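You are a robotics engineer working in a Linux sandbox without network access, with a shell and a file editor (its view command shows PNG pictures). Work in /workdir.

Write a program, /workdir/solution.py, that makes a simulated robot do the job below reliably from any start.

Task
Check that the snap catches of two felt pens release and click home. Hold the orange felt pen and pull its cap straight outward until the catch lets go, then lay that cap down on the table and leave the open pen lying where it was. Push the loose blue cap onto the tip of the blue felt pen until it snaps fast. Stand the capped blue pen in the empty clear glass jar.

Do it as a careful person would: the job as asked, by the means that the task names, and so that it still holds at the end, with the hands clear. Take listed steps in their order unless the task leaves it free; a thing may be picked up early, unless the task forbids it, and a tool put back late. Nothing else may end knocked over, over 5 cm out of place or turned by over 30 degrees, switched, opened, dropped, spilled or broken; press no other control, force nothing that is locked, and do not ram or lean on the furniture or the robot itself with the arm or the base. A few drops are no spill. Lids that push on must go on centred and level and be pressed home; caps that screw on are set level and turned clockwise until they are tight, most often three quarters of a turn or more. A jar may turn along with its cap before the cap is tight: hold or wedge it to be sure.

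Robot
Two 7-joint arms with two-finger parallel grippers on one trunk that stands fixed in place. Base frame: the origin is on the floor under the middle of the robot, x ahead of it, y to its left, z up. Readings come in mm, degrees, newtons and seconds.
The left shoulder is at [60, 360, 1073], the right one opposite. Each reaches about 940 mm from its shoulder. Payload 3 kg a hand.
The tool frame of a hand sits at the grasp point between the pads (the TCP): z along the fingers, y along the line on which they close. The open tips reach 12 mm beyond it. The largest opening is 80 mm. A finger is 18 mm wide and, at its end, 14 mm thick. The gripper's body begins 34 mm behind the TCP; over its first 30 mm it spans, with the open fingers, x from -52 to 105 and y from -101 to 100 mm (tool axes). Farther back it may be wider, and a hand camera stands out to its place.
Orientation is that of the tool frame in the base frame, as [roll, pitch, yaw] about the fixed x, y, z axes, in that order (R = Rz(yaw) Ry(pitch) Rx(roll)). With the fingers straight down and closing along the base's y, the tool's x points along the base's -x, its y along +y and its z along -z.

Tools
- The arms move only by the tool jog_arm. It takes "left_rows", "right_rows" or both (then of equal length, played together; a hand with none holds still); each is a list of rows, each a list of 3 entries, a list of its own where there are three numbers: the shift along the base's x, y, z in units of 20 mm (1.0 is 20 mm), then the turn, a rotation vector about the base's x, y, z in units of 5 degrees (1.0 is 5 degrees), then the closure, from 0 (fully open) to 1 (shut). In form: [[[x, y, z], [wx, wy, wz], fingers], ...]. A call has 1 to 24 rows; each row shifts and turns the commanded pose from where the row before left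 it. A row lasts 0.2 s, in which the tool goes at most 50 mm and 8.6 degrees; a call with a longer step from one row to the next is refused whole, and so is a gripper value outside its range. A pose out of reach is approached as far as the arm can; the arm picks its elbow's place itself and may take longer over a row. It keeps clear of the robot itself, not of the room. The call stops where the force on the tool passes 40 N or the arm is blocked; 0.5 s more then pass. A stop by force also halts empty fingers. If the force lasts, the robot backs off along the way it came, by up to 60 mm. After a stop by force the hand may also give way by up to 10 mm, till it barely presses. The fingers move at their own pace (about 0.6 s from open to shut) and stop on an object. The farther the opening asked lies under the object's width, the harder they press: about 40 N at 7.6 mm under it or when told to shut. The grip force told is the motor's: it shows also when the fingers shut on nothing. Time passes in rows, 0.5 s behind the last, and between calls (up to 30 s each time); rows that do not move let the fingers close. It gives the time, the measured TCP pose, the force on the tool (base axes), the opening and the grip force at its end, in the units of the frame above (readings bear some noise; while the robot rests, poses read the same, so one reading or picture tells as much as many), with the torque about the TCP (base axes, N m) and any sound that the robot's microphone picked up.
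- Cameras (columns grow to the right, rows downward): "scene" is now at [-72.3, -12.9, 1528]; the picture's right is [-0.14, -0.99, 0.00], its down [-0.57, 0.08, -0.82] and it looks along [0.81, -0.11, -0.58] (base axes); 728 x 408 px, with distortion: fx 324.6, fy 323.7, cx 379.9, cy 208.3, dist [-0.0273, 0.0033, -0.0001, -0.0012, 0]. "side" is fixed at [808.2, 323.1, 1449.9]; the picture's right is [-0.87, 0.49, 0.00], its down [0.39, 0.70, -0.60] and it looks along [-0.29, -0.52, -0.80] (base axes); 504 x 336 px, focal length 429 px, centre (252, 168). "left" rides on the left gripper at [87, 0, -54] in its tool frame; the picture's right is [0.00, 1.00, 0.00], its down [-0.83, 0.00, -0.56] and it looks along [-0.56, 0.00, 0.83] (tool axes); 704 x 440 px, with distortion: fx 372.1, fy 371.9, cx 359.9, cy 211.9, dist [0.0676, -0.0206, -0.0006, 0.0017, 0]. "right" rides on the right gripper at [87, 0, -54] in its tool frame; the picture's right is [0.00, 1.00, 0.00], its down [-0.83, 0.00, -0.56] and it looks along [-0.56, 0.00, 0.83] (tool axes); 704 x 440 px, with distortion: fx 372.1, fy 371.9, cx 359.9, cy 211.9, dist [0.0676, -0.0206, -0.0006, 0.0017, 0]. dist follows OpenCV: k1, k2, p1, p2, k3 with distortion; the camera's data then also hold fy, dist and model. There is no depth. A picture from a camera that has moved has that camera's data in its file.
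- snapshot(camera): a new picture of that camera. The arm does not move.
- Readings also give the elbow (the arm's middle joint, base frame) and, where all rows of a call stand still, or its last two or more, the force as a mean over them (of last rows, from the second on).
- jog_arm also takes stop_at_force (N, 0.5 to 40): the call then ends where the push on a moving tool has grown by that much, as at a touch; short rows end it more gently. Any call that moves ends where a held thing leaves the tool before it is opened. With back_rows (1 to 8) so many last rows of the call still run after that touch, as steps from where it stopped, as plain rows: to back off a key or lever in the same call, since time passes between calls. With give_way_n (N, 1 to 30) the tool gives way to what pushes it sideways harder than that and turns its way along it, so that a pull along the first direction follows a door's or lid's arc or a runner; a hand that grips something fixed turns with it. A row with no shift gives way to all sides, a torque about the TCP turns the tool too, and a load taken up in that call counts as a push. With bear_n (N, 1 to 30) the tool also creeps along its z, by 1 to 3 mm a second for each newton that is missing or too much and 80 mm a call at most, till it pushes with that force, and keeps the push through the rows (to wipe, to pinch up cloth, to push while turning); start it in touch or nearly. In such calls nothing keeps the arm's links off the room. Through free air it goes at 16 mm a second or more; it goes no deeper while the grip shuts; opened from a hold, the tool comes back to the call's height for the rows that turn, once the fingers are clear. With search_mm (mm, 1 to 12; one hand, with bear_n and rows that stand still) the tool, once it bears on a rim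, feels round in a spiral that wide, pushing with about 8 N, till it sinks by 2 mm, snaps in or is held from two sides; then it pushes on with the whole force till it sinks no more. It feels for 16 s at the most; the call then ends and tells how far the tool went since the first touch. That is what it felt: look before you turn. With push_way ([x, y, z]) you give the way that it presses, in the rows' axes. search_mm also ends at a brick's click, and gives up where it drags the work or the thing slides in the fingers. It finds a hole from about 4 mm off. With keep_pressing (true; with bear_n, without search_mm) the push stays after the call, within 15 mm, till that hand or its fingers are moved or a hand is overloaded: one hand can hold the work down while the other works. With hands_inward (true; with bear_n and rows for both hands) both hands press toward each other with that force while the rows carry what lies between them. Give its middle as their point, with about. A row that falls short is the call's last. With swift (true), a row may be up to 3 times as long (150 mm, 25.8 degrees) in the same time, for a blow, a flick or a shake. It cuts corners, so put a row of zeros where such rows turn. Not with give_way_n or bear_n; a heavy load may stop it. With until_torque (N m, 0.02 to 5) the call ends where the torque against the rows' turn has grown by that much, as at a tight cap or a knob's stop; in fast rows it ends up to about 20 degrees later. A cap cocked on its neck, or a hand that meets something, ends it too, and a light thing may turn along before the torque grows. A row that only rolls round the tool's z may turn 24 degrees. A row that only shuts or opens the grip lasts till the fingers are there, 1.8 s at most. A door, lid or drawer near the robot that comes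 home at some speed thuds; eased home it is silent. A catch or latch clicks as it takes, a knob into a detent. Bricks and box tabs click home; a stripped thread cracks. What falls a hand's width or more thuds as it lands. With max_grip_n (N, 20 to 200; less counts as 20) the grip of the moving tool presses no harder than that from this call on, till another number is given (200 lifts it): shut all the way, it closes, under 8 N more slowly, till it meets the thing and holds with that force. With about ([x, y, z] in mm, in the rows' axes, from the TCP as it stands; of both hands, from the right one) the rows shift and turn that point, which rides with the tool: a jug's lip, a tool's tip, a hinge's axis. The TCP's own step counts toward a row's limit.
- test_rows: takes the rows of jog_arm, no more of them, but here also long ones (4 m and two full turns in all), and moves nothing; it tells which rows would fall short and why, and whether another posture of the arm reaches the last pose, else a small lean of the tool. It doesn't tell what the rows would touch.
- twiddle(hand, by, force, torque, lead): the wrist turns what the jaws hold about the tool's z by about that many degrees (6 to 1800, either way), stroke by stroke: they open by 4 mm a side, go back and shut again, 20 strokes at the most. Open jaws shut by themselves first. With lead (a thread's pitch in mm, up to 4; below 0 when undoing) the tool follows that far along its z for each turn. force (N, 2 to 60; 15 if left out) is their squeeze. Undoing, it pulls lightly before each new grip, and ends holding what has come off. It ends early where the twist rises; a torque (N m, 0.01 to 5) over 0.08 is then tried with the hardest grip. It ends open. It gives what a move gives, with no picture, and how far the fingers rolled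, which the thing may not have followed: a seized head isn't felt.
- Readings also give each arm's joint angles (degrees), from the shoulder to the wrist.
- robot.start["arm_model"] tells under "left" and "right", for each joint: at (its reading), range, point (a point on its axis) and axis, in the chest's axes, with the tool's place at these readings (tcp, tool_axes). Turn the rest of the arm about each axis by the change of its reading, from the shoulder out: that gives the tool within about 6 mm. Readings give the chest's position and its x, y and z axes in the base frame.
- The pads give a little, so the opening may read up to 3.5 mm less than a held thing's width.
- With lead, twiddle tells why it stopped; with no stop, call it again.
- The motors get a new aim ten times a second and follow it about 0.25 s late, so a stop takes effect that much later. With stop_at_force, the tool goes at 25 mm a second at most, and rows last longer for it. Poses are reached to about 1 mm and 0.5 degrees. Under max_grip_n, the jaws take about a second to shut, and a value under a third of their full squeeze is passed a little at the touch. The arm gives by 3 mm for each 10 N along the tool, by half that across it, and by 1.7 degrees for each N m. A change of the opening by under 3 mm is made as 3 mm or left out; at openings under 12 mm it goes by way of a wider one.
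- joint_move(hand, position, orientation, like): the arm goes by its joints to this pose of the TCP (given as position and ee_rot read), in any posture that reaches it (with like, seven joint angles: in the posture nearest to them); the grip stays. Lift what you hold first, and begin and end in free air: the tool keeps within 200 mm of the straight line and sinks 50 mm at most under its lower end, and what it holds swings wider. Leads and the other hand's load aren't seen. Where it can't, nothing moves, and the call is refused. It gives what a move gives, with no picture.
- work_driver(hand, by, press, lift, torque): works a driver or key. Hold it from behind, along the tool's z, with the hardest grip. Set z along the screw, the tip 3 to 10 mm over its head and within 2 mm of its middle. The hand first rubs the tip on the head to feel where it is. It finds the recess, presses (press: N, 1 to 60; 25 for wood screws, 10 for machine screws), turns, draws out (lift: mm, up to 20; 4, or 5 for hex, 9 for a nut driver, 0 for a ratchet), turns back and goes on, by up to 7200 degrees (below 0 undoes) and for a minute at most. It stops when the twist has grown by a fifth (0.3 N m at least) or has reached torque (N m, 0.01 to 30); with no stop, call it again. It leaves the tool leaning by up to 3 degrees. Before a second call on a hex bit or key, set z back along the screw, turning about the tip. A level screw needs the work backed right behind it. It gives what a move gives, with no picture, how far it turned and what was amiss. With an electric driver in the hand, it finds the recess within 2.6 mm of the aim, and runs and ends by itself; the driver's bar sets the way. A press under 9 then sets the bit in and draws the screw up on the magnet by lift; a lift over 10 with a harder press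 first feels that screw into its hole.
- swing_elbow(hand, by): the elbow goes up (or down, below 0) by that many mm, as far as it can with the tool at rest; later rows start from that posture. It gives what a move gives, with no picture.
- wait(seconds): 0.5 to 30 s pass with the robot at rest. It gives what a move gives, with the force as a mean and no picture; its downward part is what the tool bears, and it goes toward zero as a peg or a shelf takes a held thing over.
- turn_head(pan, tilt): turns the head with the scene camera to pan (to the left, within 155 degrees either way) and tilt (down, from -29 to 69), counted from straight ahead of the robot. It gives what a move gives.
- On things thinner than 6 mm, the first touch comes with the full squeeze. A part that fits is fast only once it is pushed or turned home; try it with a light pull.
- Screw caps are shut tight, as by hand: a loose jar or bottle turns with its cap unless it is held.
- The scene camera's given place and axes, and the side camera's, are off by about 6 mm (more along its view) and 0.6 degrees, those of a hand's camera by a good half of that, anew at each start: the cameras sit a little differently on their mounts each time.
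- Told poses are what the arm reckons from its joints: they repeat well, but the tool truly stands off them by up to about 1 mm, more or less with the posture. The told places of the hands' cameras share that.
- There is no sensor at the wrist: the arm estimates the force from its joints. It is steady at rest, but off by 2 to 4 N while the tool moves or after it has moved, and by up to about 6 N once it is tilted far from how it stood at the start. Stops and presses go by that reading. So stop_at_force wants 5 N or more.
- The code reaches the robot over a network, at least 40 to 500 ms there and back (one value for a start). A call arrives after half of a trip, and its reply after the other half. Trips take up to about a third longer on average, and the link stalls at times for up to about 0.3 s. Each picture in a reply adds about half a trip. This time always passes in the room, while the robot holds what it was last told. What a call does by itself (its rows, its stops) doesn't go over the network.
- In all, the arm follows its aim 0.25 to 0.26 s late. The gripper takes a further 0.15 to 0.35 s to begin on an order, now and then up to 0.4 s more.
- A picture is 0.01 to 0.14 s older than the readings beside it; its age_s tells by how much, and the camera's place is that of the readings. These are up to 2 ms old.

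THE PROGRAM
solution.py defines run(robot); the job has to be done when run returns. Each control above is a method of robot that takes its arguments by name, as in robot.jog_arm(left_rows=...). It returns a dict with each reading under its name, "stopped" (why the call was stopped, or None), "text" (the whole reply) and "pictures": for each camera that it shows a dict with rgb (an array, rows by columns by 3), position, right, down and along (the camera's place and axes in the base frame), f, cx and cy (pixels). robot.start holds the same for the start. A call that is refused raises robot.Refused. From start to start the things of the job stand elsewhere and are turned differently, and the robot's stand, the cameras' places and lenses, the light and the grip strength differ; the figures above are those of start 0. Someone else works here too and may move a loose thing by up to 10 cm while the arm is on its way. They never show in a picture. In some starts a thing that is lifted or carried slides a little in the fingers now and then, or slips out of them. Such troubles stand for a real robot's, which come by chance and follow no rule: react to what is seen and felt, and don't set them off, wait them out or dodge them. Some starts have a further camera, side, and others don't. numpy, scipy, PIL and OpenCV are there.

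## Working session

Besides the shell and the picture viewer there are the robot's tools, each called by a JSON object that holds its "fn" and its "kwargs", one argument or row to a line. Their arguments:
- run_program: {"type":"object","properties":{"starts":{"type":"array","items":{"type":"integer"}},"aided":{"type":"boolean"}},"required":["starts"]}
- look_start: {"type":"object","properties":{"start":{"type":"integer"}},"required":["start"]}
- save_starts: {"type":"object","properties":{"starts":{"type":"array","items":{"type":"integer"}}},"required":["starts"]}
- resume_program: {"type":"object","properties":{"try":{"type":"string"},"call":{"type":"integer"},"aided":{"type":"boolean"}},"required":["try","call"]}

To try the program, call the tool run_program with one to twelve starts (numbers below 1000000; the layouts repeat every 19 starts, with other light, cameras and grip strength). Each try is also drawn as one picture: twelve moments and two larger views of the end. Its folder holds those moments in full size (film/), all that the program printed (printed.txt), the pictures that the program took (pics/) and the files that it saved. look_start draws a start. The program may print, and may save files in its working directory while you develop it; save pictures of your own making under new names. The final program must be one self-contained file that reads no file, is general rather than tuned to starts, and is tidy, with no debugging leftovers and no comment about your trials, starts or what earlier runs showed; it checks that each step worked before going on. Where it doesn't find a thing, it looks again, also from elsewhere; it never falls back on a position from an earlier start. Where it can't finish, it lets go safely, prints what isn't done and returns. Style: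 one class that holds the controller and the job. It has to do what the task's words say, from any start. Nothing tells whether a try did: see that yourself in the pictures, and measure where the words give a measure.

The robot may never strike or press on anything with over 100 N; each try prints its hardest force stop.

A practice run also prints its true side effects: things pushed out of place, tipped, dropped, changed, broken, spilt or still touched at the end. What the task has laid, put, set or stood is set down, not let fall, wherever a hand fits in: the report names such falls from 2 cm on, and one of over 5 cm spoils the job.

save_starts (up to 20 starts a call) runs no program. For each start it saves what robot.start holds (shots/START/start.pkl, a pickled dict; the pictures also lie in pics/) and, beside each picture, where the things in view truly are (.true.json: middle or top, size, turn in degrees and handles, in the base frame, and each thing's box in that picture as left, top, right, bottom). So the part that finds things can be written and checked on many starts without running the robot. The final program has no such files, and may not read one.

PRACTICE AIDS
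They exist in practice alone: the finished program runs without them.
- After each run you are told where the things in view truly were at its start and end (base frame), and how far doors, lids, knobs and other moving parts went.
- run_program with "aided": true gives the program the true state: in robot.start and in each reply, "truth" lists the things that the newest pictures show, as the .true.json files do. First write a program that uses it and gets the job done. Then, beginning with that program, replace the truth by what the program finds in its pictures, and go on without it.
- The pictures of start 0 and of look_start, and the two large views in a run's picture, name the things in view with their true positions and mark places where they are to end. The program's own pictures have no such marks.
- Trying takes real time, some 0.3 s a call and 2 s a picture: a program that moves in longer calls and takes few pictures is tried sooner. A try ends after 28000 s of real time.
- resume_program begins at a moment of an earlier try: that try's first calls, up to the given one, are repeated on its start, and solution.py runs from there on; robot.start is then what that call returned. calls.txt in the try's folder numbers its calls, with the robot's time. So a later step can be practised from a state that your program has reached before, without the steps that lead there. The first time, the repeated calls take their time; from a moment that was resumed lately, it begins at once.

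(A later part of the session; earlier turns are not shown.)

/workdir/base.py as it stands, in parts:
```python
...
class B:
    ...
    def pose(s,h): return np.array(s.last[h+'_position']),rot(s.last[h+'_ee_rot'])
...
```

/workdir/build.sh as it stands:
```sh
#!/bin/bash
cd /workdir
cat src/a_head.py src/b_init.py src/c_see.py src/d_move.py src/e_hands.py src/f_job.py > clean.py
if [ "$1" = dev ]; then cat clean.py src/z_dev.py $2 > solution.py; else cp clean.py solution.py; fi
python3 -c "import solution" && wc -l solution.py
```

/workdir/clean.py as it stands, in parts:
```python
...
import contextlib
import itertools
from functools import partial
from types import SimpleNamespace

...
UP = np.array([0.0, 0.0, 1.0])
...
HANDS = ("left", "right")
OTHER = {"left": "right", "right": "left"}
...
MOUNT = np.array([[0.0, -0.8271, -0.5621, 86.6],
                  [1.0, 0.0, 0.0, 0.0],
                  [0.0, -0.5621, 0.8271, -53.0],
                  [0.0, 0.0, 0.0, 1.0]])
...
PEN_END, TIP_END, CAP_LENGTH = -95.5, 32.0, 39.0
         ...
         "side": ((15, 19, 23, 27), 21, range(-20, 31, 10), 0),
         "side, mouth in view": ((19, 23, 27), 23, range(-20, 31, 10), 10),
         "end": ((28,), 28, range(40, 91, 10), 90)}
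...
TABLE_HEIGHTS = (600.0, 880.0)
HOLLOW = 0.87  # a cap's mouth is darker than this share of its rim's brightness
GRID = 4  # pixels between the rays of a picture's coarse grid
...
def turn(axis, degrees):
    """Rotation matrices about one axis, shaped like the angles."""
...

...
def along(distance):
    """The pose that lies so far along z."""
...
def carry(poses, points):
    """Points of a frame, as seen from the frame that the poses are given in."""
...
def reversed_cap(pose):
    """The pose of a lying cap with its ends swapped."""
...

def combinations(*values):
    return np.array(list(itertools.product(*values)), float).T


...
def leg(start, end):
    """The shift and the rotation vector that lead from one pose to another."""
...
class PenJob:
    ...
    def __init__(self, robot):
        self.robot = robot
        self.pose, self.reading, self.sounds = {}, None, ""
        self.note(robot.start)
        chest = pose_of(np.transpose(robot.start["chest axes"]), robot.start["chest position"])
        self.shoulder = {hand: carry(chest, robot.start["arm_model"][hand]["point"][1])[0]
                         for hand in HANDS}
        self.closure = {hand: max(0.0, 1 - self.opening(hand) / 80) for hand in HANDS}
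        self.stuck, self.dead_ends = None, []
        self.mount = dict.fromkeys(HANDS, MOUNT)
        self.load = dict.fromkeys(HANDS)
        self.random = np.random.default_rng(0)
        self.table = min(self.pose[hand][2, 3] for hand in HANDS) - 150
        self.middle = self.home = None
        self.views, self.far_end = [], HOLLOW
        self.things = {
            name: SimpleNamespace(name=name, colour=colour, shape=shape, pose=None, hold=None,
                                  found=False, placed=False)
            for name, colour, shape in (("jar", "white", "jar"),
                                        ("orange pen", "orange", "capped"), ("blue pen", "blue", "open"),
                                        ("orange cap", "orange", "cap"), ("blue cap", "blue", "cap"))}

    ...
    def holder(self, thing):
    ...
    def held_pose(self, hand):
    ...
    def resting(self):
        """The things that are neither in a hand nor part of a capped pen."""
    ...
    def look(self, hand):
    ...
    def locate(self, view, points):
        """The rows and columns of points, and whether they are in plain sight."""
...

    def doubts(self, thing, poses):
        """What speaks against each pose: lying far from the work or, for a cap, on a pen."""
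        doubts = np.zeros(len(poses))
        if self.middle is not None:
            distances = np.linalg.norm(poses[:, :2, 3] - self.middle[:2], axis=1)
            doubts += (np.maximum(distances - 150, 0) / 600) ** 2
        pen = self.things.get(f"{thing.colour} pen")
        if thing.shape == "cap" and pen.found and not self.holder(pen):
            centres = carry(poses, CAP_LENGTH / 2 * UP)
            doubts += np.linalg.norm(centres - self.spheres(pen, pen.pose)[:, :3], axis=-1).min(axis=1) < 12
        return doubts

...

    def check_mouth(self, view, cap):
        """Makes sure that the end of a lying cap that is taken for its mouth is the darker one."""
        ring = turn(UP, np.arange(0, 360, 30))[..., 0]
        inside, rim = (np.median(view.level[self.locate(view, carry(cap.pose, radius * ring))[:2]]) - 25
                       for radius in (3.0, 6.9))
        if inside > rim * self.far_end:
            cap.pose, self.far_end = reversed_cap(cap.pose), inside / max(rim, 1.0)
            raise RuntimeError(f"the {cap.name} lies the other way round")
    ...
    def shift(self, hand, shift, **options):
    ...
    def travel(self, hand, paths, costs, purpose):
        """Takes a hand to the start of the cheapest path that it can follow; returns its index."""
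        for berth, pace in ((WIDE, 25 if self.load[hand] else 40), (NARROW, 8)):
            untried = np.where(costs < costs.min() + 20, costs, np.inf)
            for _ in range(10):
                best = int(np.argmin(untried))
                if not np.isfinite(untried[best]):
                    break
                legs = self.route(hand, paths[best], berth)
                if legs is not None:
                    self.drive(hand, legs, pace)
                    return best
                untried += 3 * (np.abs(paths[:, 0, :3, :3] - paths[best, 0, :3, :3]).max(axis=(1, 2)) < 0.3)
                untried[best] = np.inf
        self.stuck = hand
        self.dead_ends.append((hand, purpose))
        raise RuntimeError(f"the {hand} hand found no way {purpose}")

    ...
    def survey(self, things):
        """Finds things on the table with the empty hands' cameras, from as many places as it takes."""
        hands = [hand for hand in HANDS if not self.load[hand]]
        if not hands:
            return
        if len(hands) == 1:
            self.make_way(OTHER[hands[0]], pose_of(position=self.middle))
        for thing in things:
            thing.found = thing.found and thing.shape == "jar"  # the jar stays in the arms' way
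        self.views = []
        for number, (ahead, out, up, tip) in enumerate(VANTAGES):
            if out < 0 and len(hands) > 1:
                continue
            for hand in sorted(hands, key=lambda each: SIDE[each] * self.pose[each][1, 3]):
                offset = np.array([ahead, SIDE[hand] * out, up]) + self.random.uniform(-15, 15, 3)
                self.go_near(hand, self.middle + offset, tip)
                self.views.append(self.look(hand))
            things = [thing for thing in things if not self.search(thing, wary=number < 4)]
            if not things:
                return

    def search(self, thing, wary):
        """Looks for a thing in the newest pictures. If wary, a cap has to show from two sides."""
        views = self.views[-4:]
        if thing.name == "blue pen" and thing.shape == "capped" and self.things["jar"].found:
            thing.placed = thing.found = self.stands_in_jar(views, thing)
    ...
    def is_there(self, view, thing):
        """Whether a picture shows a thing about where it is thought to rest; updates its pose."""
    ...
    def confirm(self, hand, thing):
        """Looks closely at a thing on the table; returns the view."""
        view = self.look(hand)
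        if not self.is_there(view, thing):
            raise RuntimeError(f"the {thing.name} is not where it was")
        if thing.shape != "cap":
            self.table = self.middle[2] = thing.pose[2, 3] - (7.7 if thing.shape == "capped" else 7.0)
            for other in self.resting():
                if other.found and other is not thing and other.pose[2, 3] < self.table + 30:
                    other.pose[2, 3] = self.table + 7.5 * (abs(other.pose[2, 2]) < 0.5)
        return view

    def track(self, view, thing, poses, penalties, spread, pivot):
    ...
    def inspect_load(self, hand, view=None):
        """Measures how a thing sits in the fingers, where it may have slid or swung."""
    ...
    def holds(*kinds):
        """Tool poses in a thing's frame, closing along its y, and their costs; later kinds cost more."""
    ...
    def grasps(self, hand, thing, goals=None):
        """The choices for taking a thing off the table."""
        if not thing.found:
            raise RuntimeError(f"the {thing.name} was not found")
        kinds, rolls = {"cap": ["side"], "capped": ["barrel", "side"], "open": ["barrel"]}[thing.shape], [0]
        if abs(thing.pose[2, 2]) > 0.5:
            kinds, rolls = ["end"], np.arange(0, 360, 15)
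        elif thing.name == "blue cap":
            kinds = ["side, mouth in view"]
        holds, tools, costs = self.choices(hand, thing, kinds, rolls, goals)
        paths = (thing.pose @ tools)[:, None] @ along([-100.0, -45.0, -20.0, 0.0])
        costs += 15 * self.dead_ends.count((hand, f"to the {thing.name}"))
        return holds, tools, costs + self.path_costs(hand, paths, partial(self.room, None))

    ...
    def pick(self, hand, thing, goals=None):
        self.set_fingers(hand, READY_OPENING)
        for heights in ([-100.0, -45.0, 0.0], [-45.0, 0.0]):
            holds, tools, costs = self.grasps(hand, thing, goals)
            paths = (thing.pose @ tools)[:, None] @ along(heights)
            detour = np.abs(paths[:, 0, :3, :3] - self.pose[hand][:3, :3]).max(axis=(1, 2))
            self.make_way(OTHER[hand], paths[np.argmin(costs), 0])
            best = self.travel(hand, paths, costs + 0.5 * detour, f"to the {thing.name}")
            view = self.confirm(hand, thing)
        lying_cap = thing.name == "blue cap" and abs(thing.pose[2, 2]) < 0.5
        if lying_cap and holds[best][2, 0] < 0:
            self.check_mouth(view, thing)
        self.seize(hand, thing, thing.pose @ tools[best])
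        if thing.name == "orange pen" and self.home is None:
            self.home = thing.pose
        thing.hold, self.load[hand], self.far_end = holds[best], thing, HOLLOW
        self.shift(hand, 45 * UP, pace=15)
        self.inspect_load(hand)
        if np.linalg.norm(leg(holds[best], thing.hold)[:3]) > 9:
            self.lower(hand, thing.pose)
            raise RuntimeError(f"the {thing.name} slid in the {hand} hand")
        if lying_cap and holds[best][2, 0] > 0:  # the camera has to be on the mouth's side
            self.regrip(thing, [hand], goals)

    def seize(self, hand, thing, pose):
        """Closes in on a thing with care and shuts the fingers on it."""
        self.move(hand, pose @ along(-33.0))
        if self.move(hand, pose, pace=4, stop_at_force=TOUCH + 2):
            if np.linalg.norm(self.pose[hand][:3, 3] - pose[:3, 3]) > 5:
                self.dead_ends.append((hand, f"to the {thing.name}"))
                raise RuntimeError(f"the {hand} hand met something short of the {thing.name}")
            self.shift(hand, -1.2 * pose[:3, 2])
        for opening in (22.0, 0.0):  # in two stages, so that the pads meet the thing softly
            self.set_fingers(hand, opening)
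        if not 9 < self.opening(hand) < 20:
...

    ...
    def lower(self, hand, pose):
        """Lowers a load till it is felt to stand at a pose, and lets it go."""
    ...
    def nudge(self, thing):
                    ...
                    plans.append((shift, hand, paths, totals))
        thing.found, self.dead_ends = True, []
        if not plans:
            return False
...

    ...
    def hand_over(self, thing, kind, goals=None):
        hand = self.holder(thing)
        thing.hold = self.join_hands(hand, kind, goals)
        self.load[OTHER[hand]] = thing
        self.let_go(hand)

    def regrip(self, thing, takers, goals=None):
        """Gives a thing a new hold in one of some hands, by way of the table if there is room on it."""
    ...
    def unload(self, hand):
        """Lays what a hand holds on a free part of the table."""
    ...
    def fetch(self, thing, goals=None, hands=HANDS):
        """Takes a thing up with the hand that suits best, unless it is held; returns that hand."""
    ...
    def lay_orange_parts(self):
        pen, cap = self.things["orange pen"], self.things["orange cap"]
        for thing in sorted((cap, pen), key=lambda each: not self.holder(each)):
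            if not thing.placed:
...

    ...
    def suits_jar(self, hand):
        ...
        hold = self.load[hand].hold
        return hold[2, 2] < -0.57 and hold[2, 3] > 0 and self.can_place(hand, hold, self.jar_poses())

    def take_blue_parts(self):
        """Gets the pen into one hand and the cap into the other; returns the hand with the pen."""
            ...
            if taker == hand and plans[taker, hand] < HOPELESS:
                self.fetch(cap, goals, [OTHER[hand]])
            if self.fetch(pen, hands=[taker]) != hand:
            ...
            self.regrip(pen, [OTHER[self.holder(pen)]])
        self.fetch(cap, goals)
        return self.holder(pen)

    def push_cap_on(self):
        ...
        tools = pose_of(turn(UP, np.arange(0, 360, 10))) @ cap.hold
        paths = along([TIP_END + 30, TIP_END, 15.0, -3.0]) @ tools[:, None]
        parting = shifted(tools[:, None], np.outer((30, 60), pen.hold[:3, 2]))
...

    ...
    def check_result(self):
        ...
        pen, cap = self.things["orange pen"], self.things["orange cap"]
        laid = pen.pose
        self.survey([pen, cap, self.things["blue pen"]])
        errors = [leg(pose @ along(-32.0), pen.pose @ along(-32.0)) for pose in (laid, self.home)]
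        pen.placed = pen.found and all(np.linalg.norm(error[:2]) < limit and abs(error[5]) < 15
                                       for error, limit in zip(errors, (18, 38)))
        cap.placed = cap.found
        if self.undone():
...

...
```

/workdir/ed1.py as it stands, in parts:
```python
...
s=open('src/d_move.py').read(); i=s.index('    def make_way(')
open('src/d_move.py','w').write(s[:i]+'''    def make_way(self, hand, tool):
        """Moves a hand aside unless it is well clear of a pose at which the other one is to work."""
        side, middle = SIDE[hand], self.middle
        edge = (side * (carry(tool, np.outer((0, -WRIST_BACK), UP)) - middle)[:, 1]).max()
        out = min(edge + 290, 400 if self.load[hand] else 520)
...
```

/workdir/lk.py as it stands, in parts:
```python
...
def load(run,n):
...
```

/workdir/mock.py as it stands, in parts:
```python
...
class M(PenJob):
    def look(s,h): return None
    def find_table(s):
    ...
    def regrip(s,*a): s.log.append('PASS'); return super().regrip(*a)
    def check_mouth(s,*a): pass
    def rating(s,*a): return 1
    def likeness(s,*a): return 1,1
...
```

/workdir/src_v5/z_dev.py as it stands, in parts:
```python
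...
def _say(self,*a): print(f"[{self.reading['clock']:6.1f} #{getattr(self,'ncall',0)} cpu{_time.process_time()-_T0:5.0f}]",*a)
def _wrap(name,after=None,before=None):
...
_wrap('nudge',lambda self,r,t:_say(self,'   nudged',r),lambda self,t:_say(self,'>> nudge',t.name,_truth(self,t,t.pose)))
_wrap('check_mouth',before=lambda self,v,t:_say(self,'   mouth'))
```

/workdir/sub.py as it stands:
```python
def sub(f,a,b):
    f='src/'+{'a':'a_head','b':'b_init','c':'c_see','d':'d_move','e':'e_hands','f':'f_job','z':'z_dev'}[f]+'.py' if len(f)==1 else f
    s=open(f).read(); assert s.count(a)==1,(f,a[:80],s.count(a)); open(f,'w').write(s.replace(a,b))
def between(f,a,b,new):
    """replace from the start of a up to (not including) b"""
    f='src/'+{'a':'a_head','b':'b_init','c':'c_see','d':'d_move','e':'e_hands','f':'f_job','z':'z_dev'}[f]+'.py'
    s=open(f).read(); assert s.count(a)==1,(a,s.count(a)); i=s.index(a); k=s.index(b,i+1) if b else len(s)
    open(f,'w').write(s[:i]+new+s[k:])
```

```bash
cd /workdir; cat > ed6.py <<'E'
from sub import *
sub('a','''"side, mouth in view": ((19, 23, 27), 23, range(-20, 31, 10), 10),''','''"side, mouth in view": ((19, 23, 27), 23, range(-20, 21, 10), 5),''')
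sub('a','''HOLLOW = 0.87  # a cap's mouth is darker than this share of its rim's brightness''','''HOLLOW = 0.14  # a cap's mouth differs from its rim by more than this share of the rim's brightness''')
sub('a','import itertools\n','import itertools\nfrom collections import defaultdict\n')
sub('a','''def combinations(''','''def end_on(hold):
    """Whether a tool pose in a thing's frame points at the thing's end rather than at its side."""
    return hold[2, 2] < -0.57


def combinations(''')
sub('b','self.stuck, self.dead_ends = None, []','self.stuck, self.dead_ends = None, defaultdict(list)')
sub('b','''        self.views, self.far_end = [], HOLLOW
''','''        self.views = []
''')
sub('d','self.dead_ends.append((hand, purpose))','self.dead_ends[purpose].append(hand)')
between('c','    def doubts(','        pen = self.things.get','''    def doubts(self, thing, poses):
        """What speaks against each pose: lying far from where expected or, for a cap, on a pen."""
        doubts = np.zeros(len(poses))
        expected = self.middle if thing.pose is None else thing.pose[:3, 3]
        if expected is not None:
            distances = np.linalg.norm(poses[:, :2, 3] - expected[:2], axis=1)
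            doubts += (np.maximum(distances - 150, 0) / 400) ** 2
''')
between('c','    def check_mouth(',None,'''    def is_hollow(self, view, end):
        """Whether the end of a cap that faces the camera is its mouth; the closed end is evenly lit."""
        rings = np.multiply.outer((6.9, 4.5, 3.0, 1.5), turn(UP, np.arange(0, 360, 15))[..., 0])
        levels = view.level[self.locate(view, carry(end, rings))[:2]]
        rim = np.median(levels[0])
        return np.abs(levels[1:] - rim).mean() > HOLLOW * rim

''')
sub('e','''        for thing in things:
            thing.found = thing.found and thing.shape == "jar"  # the jar stays in the arms' way
        self.views = []
''','''        for thing in things:
            thing.found = thing.found and thing.shape == "jar"  # the jar stays in the arms' way
        self.views, laid = [], [thing for thing in self.resting() if thing.found and thing.placed]
''')
sub('e','''            if not things:
                return

''','''            if not things:
                break
        for thing in laid:  # they may have been bumped since
            if thing.colour == "orange":
                self.search(thing, wary=False)

''')
sub('e','''15 * self.dead_ends.count((hand, f"to the {thing.name}"))''','''15 * self.dead_ends[f"to the {thing.name}"].count(hand)''')
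between('e','''            view = self.confirm(hand, thing)''','    def seize','''            self.confirm(hand, thing)
        self.seize(hand, thing, thing.pose @ tools[best])
        if thing.name == "orange pen" and self.home is None:
            self.home = thing.pose
        thing.hold, self.load[hand] = holds[best], thing
        self.dead_ends[f"to the {thing.name}"].clear()
        self.shift(hand, 45 * UP, pace=15)
        self.inspect_load(hand)
        if np.linalg.norm(leg(holds[best], thing.hold)[:3]) > 9:
            self.lower(hand, thing.pose)
            raise RuntimeError(f"the {thing.name} slid in the {hand} hand")

''')
sub('e','''self.dead_ends.append((hand, f"to the {thing.name}"))''','''self.dead_ends[f"to the {thing.name}"].append(hand)''')
between('e','''        """Looks closely at a thing on the table; returns the view."""''','''            raise RuntimeError(f"the {thing.name} is not where''','''        """Looks closely at a thing on the table; a pen also tells the table's height."""
        if not self.is_there(self.look(hand), thing):
''')
sub('e','''(abs(other.pose[2, 2]) < 0.5)
        return view
''','''(abs(other.pose[2, 2]) < 0.5)
''')
sub('e','''        thing.found, self.dead_ends = True, []
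''','''        thing.found = True
        self.dead_ends.clear()
''')
sub('e','''        hand = self.holder(thing)
        thing.hold = self.join_hands''','''        hand = self.holder(thing)
        if self.load[OTHER[hand]]:
            self.unload(OTHER[hand])
        thing.hold = self.join_hands''')
sub('f','key=lambda each: not self.holder(each)):','key=lambda each: (not self.holder(each), not each.found)):')
sub('f','return hold[2, 2] < -0.57 and hold[2, 3] > 0','return end_on(hold) and hold[2, 3] > 0')
sub('f','''    def take_blue_parts(self):''','''    def take_blue_cap(self, goals, hands=HANDS):
        """Takes the blue cap up; if from the side, then with the camera toward its mouth."""
        cap = self.things["blue cap"]
        hand = self.fetch(cap, goals, hands)
        if end_on(cap.hold):
            return
        view = self.look(hand)
        self.inspect_load(hand, view)
        ends = [self.held_pose(hand), reversed_cap(self.held_pose(hand))]
        near, far = sorted(ends, key=lambda end: np.linalg.norm(end[:3, 3] - view.eye))
        hollow = self.is_hollow(view, near)
        cap.hold = np.linalg.inv(near if hollow else far) @ self.pose[hand]
        if not hollow:
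            self.regrip(cap, [hand], goals)

    def take_blue_parts(self):''')
sub('f','self.fetch(cap, goals, [OTHER[hand]])','self.take_blue_cap(goals, [OTHER[hand]])')
sub('f','''        self.fetch(cap, goals)
        return self.holder(pen)''','''        self.take_blue_cap(goals)
        return self.holder(pen)''')
sub('f','''        paths = along([TIP_END + 30, TIP_END, 15.0, -3.0]) @ tools[:, None]''','''        lead = 30 if end_on(cap.hold) else 14  # from the side, the camera sees only what is near the cap
        paths = along([TIP_END + lead, TIP_END, 15.0, -3.0]) @ tools[:, None]''')
between('f','''        laid = pen.pose
''','''        cap.placed = cap.found''','''        self.survey([pen, cap, self.things["blue pen"]])
        error = leg(self.home @ along(-32.0), pen.pose @ along(-32.0))
        pen.placed = pen.found and np.linalg.norm(error[:2]) < 34 and abs(error[5]) < 15
''')
sub('z','''_wrap('check_mouth',before=lambda self,v,t:_say(self,'   mouth'))''','''_wrap('is_hollow',lambda self,r,v,e:_say(self,'   mouth',r))''')
sub('mock.py','''    def check_mouth(s,*a): pass
''','''    def is_hollow(s,v,end):
        h=s.holder(s.things['blue cap']); P=s.held_pose(h)
        if not getattr(s,'mouthed',0):
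            s.mouthed=1; r=bool(s.random.random()<.5); s.log.append('hollow' if r else 'CLOSED'); return r
        return np.allclose(P,end)
''')
sub('mock.py','def look(s,h): return None','def look(s,h): return NS(eye=(s.pose[h]@MOUNT)[:3,3])')
E
python3 ed6.py && ./build.sh && grep -n "far_end\|check_mouth\|dead_ends" clean.py; (python3 mock2.py 0 30 > o1.txt 2>&1 &  python3 mock2.py 30 60 > o2.txt 2>&1; wait); cut -c1-210 o1.txt o2.txt
```

```text
1535 solution.py
214:        self.stuck, self.dead_ends = None, defaultdict(list)
797:        self.dead_ends[purpose].append(hand)
1020:        costs += 15 * self.dead_ends[f"to the {thing.name}"].count(hand)
1041:        self.dead_ends[f"to the {thing.name}"].clear()
1053:                self.dead_ends[f"to the {thing.name}"].append(hand)
1166:        self.dead_ends.clear()
0 L 16 blue pen [803. 123.] [-1.   0.2] gap 1 OK r:4 r:3 l:6 l:5 l:3 r:2 r:0 cpu 2 []
1 L 8 blue cap [ 757. -141.] [ 0.9 -0.5] gap 11 OK r:11 r:11 CLOSED PASS r:4 r:8 r:7 l:10 l:9 l:5 r:2 HANDOVER l:3 r:2 r:0 cpu 6 []
2 L 15 blue pen [759.  38.] [-0.9  0.4] gap 27 OK r:4 r:3 l:10 l:10 l:3 r:2 r:0 cpu 2 []
3 L 15 blue cap [ 777. -245.] [0.9 0.4] gap 28 OK r:2 r:2 PASS r:4 l:3 l:3 r:12 r:12 CLOSED PASS r:3 r:8 r:7 l:3 r:1 HANDOVER cpu 7 []
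4 L 13 blue pen [764.  81.] [-0.6  0.8] gap 10 FAIL NUDGE l:11 l[  0. -45.] NUDGE l:35 l[ 32. -32.] NUDGE r:21 r[ 0. 45.] NUDGE l:14 l[  0. -45.] NUDGE r:20 r[ 0. 45.] NUDGE cpu 17 ['the left hand found no way 
5 L 12 blue cap [639. 129.] [0.9 0.4] gap 13 OK NUDGE l:9 l[72. 19.] l:8 l:8 CLOSED PASS l:3 l:9 l:8 r:2 r:2 r:3 l:1 HANDOVER r:6 cpu 8 []
6 L 8 blue cap [726.  78.] [1.  0.1] gap 22 OK NUDGE l:17 l[-105.    0.] r:2 r:2 l:28 l:28 CLOSED PASS l:2 l:8 l:7 r:3 l:1 HANDOVER r:4 cpu 7 []
7 L 17 blue cap [644.  45.] [-0.7 -0.7] gap 16 OK l:9 l:9 CLOSED PASS l:2 l:9 l:9 r:2 r:2 r:4 l:2 HANDOVER r:10 l:7 l:3 cpu 7 []
8 L 13 blue pen [636. -41.] [-0.5 -0.9] gap 9 OK l:5 l:4 r:5 r:5 r:3 l:1 l:0 cpu 3 []
9 L 8 blue cap [608. 192.] [-0.8  0.5] gap 25 OK l:14 l:13 CLOSED PASS l:4 l:8 l:7 r:2 r:2 r:4 l:1 HANDOVER r:4 l:2 l:0 cpu 6 []
10 L 14 blue cap [ 785. -123.] [-1.   0.1] gap 14 OK NUDGE r:7 r[-53.  53.] l:11 l:10 CLOSED PASS l:3 l:9 l:9 r:2 r:2 r:3 l:2 HANDOVER r:11 cpu 7 []
11 L 2 blue cap [281. 115.] [-0.8 -0.6] gap 7 OK NUDGE r:11 r[ 72. -19.] l:9 l:8 CLOSED PASS l:2 l:11 l:10 r:3 r:2 r:3 l:1 HANDOVER r:5 cpu 9 []
12 L 11 blue cap [763. 113.] [-0.8  0.6] gap 21 OK l:14 l:13 CLOSED PASS l:7 l:11 l:10 r:2 r:2 r:4 l:2 HANDOVER r:3 l:2 l:0 cpu 6 []
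13 L 17 blue pen [716. 223.] [-0.8  0.6] gap 18 OK r:2 r:2 l:2 l:2 l:3 r:1 r:0 cpu 2 []
14 L 2 blue pen [261. -69.] [-0.2 -1. ] gap 26 OK l:3 l:3 r:3 r:2 r:5 l:1 l:0 cpu 2 []
15 L 17 blue pen [707. 244.] [-0.3 -1. ] gap 3 OK r:2 r:2 l:3 l:3 l:2 r:1 r:0 cpu 2 []
16 L 10 blue pen [772.  96.] [0.9 0.3] gap 5 OK r:3 r:3 l:10 l:9 l:4 r:2 r:1 cpu 4 []
17 L 14 blue cap [663. 198.] [-1.  0.] gap 9 OK l:10 l:9 CLOSED PASS l:3 l:9 l:9 r:2 r:2 r:4 l:1 HANDOVER r:11 l:8 l:3 cpu 6 []
18 L 16 blue pen [800.  12.] [1.  0.2] gap 11 OK r:4 r:3 l:24 l:23 l:4 r:2 r:0 cpu 2 []
19 L 11 blue pen [775. 212.] [ 0.8 -0.6] gap 40 OK r:2 r:2 l:3 l:3 l:2 r:1 r:0 cpu 2 []
20 L 16 blue cap [794. 228.] [ 0.9 -0.4] gap 38 OK l:16 l:15 CLOSED PASS l:5 l:10 l:9 r:2 r:2 r:4 l:2 HANDOVER r:4 l:2 l:0 cpu 6 []
21 L 5 blue cap [801. 159.] [-0.8  0.6] gap 11 OK NUDGE l:16 l[12. 43.] l:28 l:27 CLOSED PASS l:1 l:8 l:7 r:2 r:2 r:3 l:2 HANDOVER r:5 cpu 7 []
22 L 14 blue cap [820. 117.] [-0.9 -0.4] gap 34 OK l:20 l:19 CLOSED PASS l:3 l:9 l:9 r:2 r:2 r:4 l:1 HANDOVER r:11 l:8 l:3 cpu 6 []
23 L 0 blue pen [616. 131.] [0.9 0.4] gap 19 OK r:2 r:2 l:6 l:5 l:2 r:1 r:0 cpu 2 []
24 L 7 blue cap [677. -72.] [-0.9 -0.3] gap 38 OK l:12 l:11 CLOSED PASS l:3 l:8 l:8 r:6 r:5 r:6 l:3 HANDOVER r:5 l:4 l:1 cpu 6 []
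25 L 9 blue pen [740. 252.] [0.2 1. ] gap 14 OK r:4 r:4 l:2 l:2 l:3 r:1 r:1 cpu 2 []
26 L 16 blue pen [817. 113.] [-1.  -0.1] gap 22 OK r:4 r:3 l:6 l:5 l:3 r:2 r:0 cpu 2 []
27 L 0 blue pen [ 633. -198.] [0.7 0.7] gap 25 OK l:5 l:5 r:3 r:3 r:1 l:1 l:1 cpu 2 []
28 L 12 blue pen [ 697. -142.] [-0.7  0.7] gap 10 OK r:26 r:26 l:5 l:5 r:3 l:1 l:1 cpu 2 []
29 L 17 blue cap [607.  56.] [-0.1  1. ] gap 32 OK l:14 l:13 CLOSED PASS l:2 l:9 l:9 r:2 r:2 r:4 l:2 HANDOVER r:10 l:7 l:3 cpu 6 []
30 L 2 blue cap [ 288. -101.] [ 0.3 -0.9] gap 20 OK l:14 l:13 CLOSED PASS l:2 l:8 l:7 r:3 r:2 r:4 l:1 HANDOVER r:5 l:2 l:0 cpu 7 []
31 L 10 blue cap [ 723. -136.] [-0.7 -0.7] gap 13 OK l:6 l:5 r:28 r:28 CLOSED PASS r:2 r:8 r:7 l:4 r:2 HANDOVER l:4 r:4 r:2 cpu 7 []
32 L 16 blue pen [703.  84.] [0.9 0.4] gap 31 OK r:4 r:3 l:6 l:6 l:3 r:2 r:0 cpu 2 []
33 L 16 blue pen [760. 261.] [-0.6  0.8] gap 40 OK r:4 r:3 l:3 l:3 l:3 r:2 r:0 cpu 2 []
34 L 1 blue cap [ 692. -178.] [-0.7  0.7] gap 2 OK NUDGE r:11 r[ 72. -19.] r:4 r:4 PASS r:2 l:3 l:3 r:11 r:10 CLOSED PASS r:3 r:11 r:10 cpu 8 []
35 L 1 blue cap [ 817. -139.] [-0.8 -0.6] gap 15 OK r:2 r:2 PASS r:2 l:3 l:3 r:31 r:31 CLOSED PASS r:1 r:11 r:10 l:3 r:1 HANDOVER cpu 7 []
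36 L 7 blue cap [667.  50.] [-0.7 -0.7] gap 20 OK l:9 l:8 CLOSED PASS l:3 l:8 l:8 r:6 r:5 r:6 l:3 HANDOVER r:5 l:4 l:1 cpu 6 []
37 L 3 blue cap [653.  52.] [-0.4 -0.9] gap 21 OK r:2 r:2 l:33 l:32 CLOSED PASS l:4 l:33 l:32 r:4 l:2 PASS r:2 l:3 l:3 HANDOVER cpu 6 []
38 L 4 blue cap [673. 181.] [1. 0.] gap 9 OK NUDGE l:8 l[72. 19.] l:12 l:12 CLOSED PASS l:3 l:10 l:9 r:2 r:2 r:3 l:1 HANDOVER r:16 cpu 7 []
39 L 18 blue pen [682. 317.] [-0.9  0.5] gap 26 OK r:4 r:4 l:4 l:3 l:4 r:2 r:1 cpu 2 []
40 L 10 blue cap [737. -92.] [-0.4  0.9] gap 0 OK NUDGE r:12 r[-22.  39.] r:9 r:8 CLOSED PASS r:3 r:8 r:7 l:6 l:5 l:4 r:2 HANDOVER l:4 cpu 8 []
41 L 12 blue pen [ 712. -199.] [-0.3  1. ] gap 37 OK l:5 l:5 r:3 r:3 r:1 l:1 l:1 cpu 2 []
42 L 1 blue cap [ 721. -186.] [-0.8  0.5] gap 13 OK NUDGE r:6 r[ 43. -12.] r:4 r:4 PASS r:2 l:3 l:3 r:11 r:10 CLOSED PASS r:3 r:11 r:11 cpu 8 []
43 L 9 blue cap [726. 241.] [-0.6 -0.8] gap 11 OK l:8 l:7 CLOSED PASS l:2 l:8 l:7 r:2 r:2 r:3 l:1 HANDOVER r:4 l:3 l:1 cpu 6 []
44 L 12 blue cap [624.  -7.] [1. 0.] gap 27 OK NUDGE l:4 l[ 32. -32.] l:10 l:10 CLOSED PASS l:3 l:9 l:8 r:2 r:2 r:3 l:1 HANDOVER r:6 cpu 9 []
45 L 17 blue pen [ 760. -162.] [ 0.9 -0.4] gap 7 OK r:2 r:2 l:13 l:13 l:3 r:1 r:0 cpu 4 []
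46 L 9 blue cap [732.  78.] [ 1.  -0.1] gap 3 OK NUDGE l:12 l[ -36. -135.] l:17 l:17 hollow r:2 r:2 r:3 l:1 HANDOVER r:4 l:3 l:0 cpu 8 ['the left hand found no way to a free place.']
47 L 1 blue pen [658. -86.] [0. 1.] gap 26 OK l:3 l:3 r:3 r:3 r:1 l:1 l:0 cpu 2 []
48 L 2 blue cap [ 334. -167.] [-1.   0.1] gap 1 OK NUDGE r:17 r[75.  0.] l:12 l:11 CLOSED PASS l:2 l:8 l:7 r:3 r:2 r:4 l:1 HANDOVER r:5 cpu 8 []
49 L 0 blue cap [602.  18.] [-0.8  0.7] gap 31 OK l:11 l:10 CLOSED PASS l:3 l:8 l:7 r:5 r:4 r:3 l:2 HANDOVER r:5 l:4 l:1 cpu 6 []
50 L 14 blue cap [795.  16.] [ 0.9 -0.4] gap 12 OK r:2 r:2 l:43 l:43 CLOSED PASS l:1 l:9 l:8 r:3 l:2 HANDOVER r:11 l:8 l:3 cpu 5 []
51 L 7 blue cap [780.  83.] [1.  0.2] gap 18 OK l:24 l:24 CLOSED PASS l:2 l:8 l:7 r:6 r:5 r:5 l:2 HANDOVER r:5 l:4 l:1 cpu 6 []
52 L 18 blue cap [682.  98.] [ 0.8 -0.6] gap 10 OK NUDGE l:7 l[-22.  39.] r:2 r:2 l:36 l:36 CLOSED PASS l:1 l:8 l:7 r:3 l:1 HANDOVER r:3 cpu 9 []
53 L 14 blue cap [785. -71.] [-1.  -0.2] gap 24 OK r:2 r:2 PASS r:2 l:3 l:3 r:28 r:28 CLOSED PASS r:1 r:9 r:8 l:3 r:1 HANDOVER cpu 7 []
54 L 5 blue pen [ 756. -127.] [-1. -0.] gap 36 OK l:4 l:3 r:3 r:3 r:3 l:1 l:1 cpu 2 []
55 L 18 blue cap [667. -66.] [-0.5  0.9] gap 7 OK r:9 r:8 CLOSED PASS r:2 r:8 r:7 l:6 l:5 l:3 r:2 HANDOVER l:6 r:4 r:1 cpu 6 []
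56 L 6 blue cap [ 820. -109.] [-0.5 -0.8] gap 32 OK r:2 r:2 PASS r:3 l:3 l:3 r:29 r:29 CLOSED PASS r:2 r:8 r:7 l:3 r:1 HANDOVER cpu 6 []
57 L 1 blue pen [709. -41.] [1.  0.3] gap 19 OK l:3 l:3 r:3 r:3 r:1 l:1 l:0 cpu 2 []
58 L 9 blue cap [683. 177.] [ 0.8 -0.6] gap 5 OK NUDGE l:13 l[105.   0.] l:16 l:15 CLOSED PASS l:1 l:8 l:7 r:2 r:2 r:3 l:1 HANDOVER r:4 cpu 6 []
59 L 14 blue cap [790. 119.] [0.6 0.8] gap 14 OK NUDGE l:8 l[-32. -32.] l:13 l:12 CLOSED PASS l:2 l:9 l:9 r:2 r:2 r:3 l:2 HANDOVER r:11 cpu 5 []
```

```bash
cd /workdir; ./build.sh dev src/y_sab.py
```

```text
1627 solution.py
```

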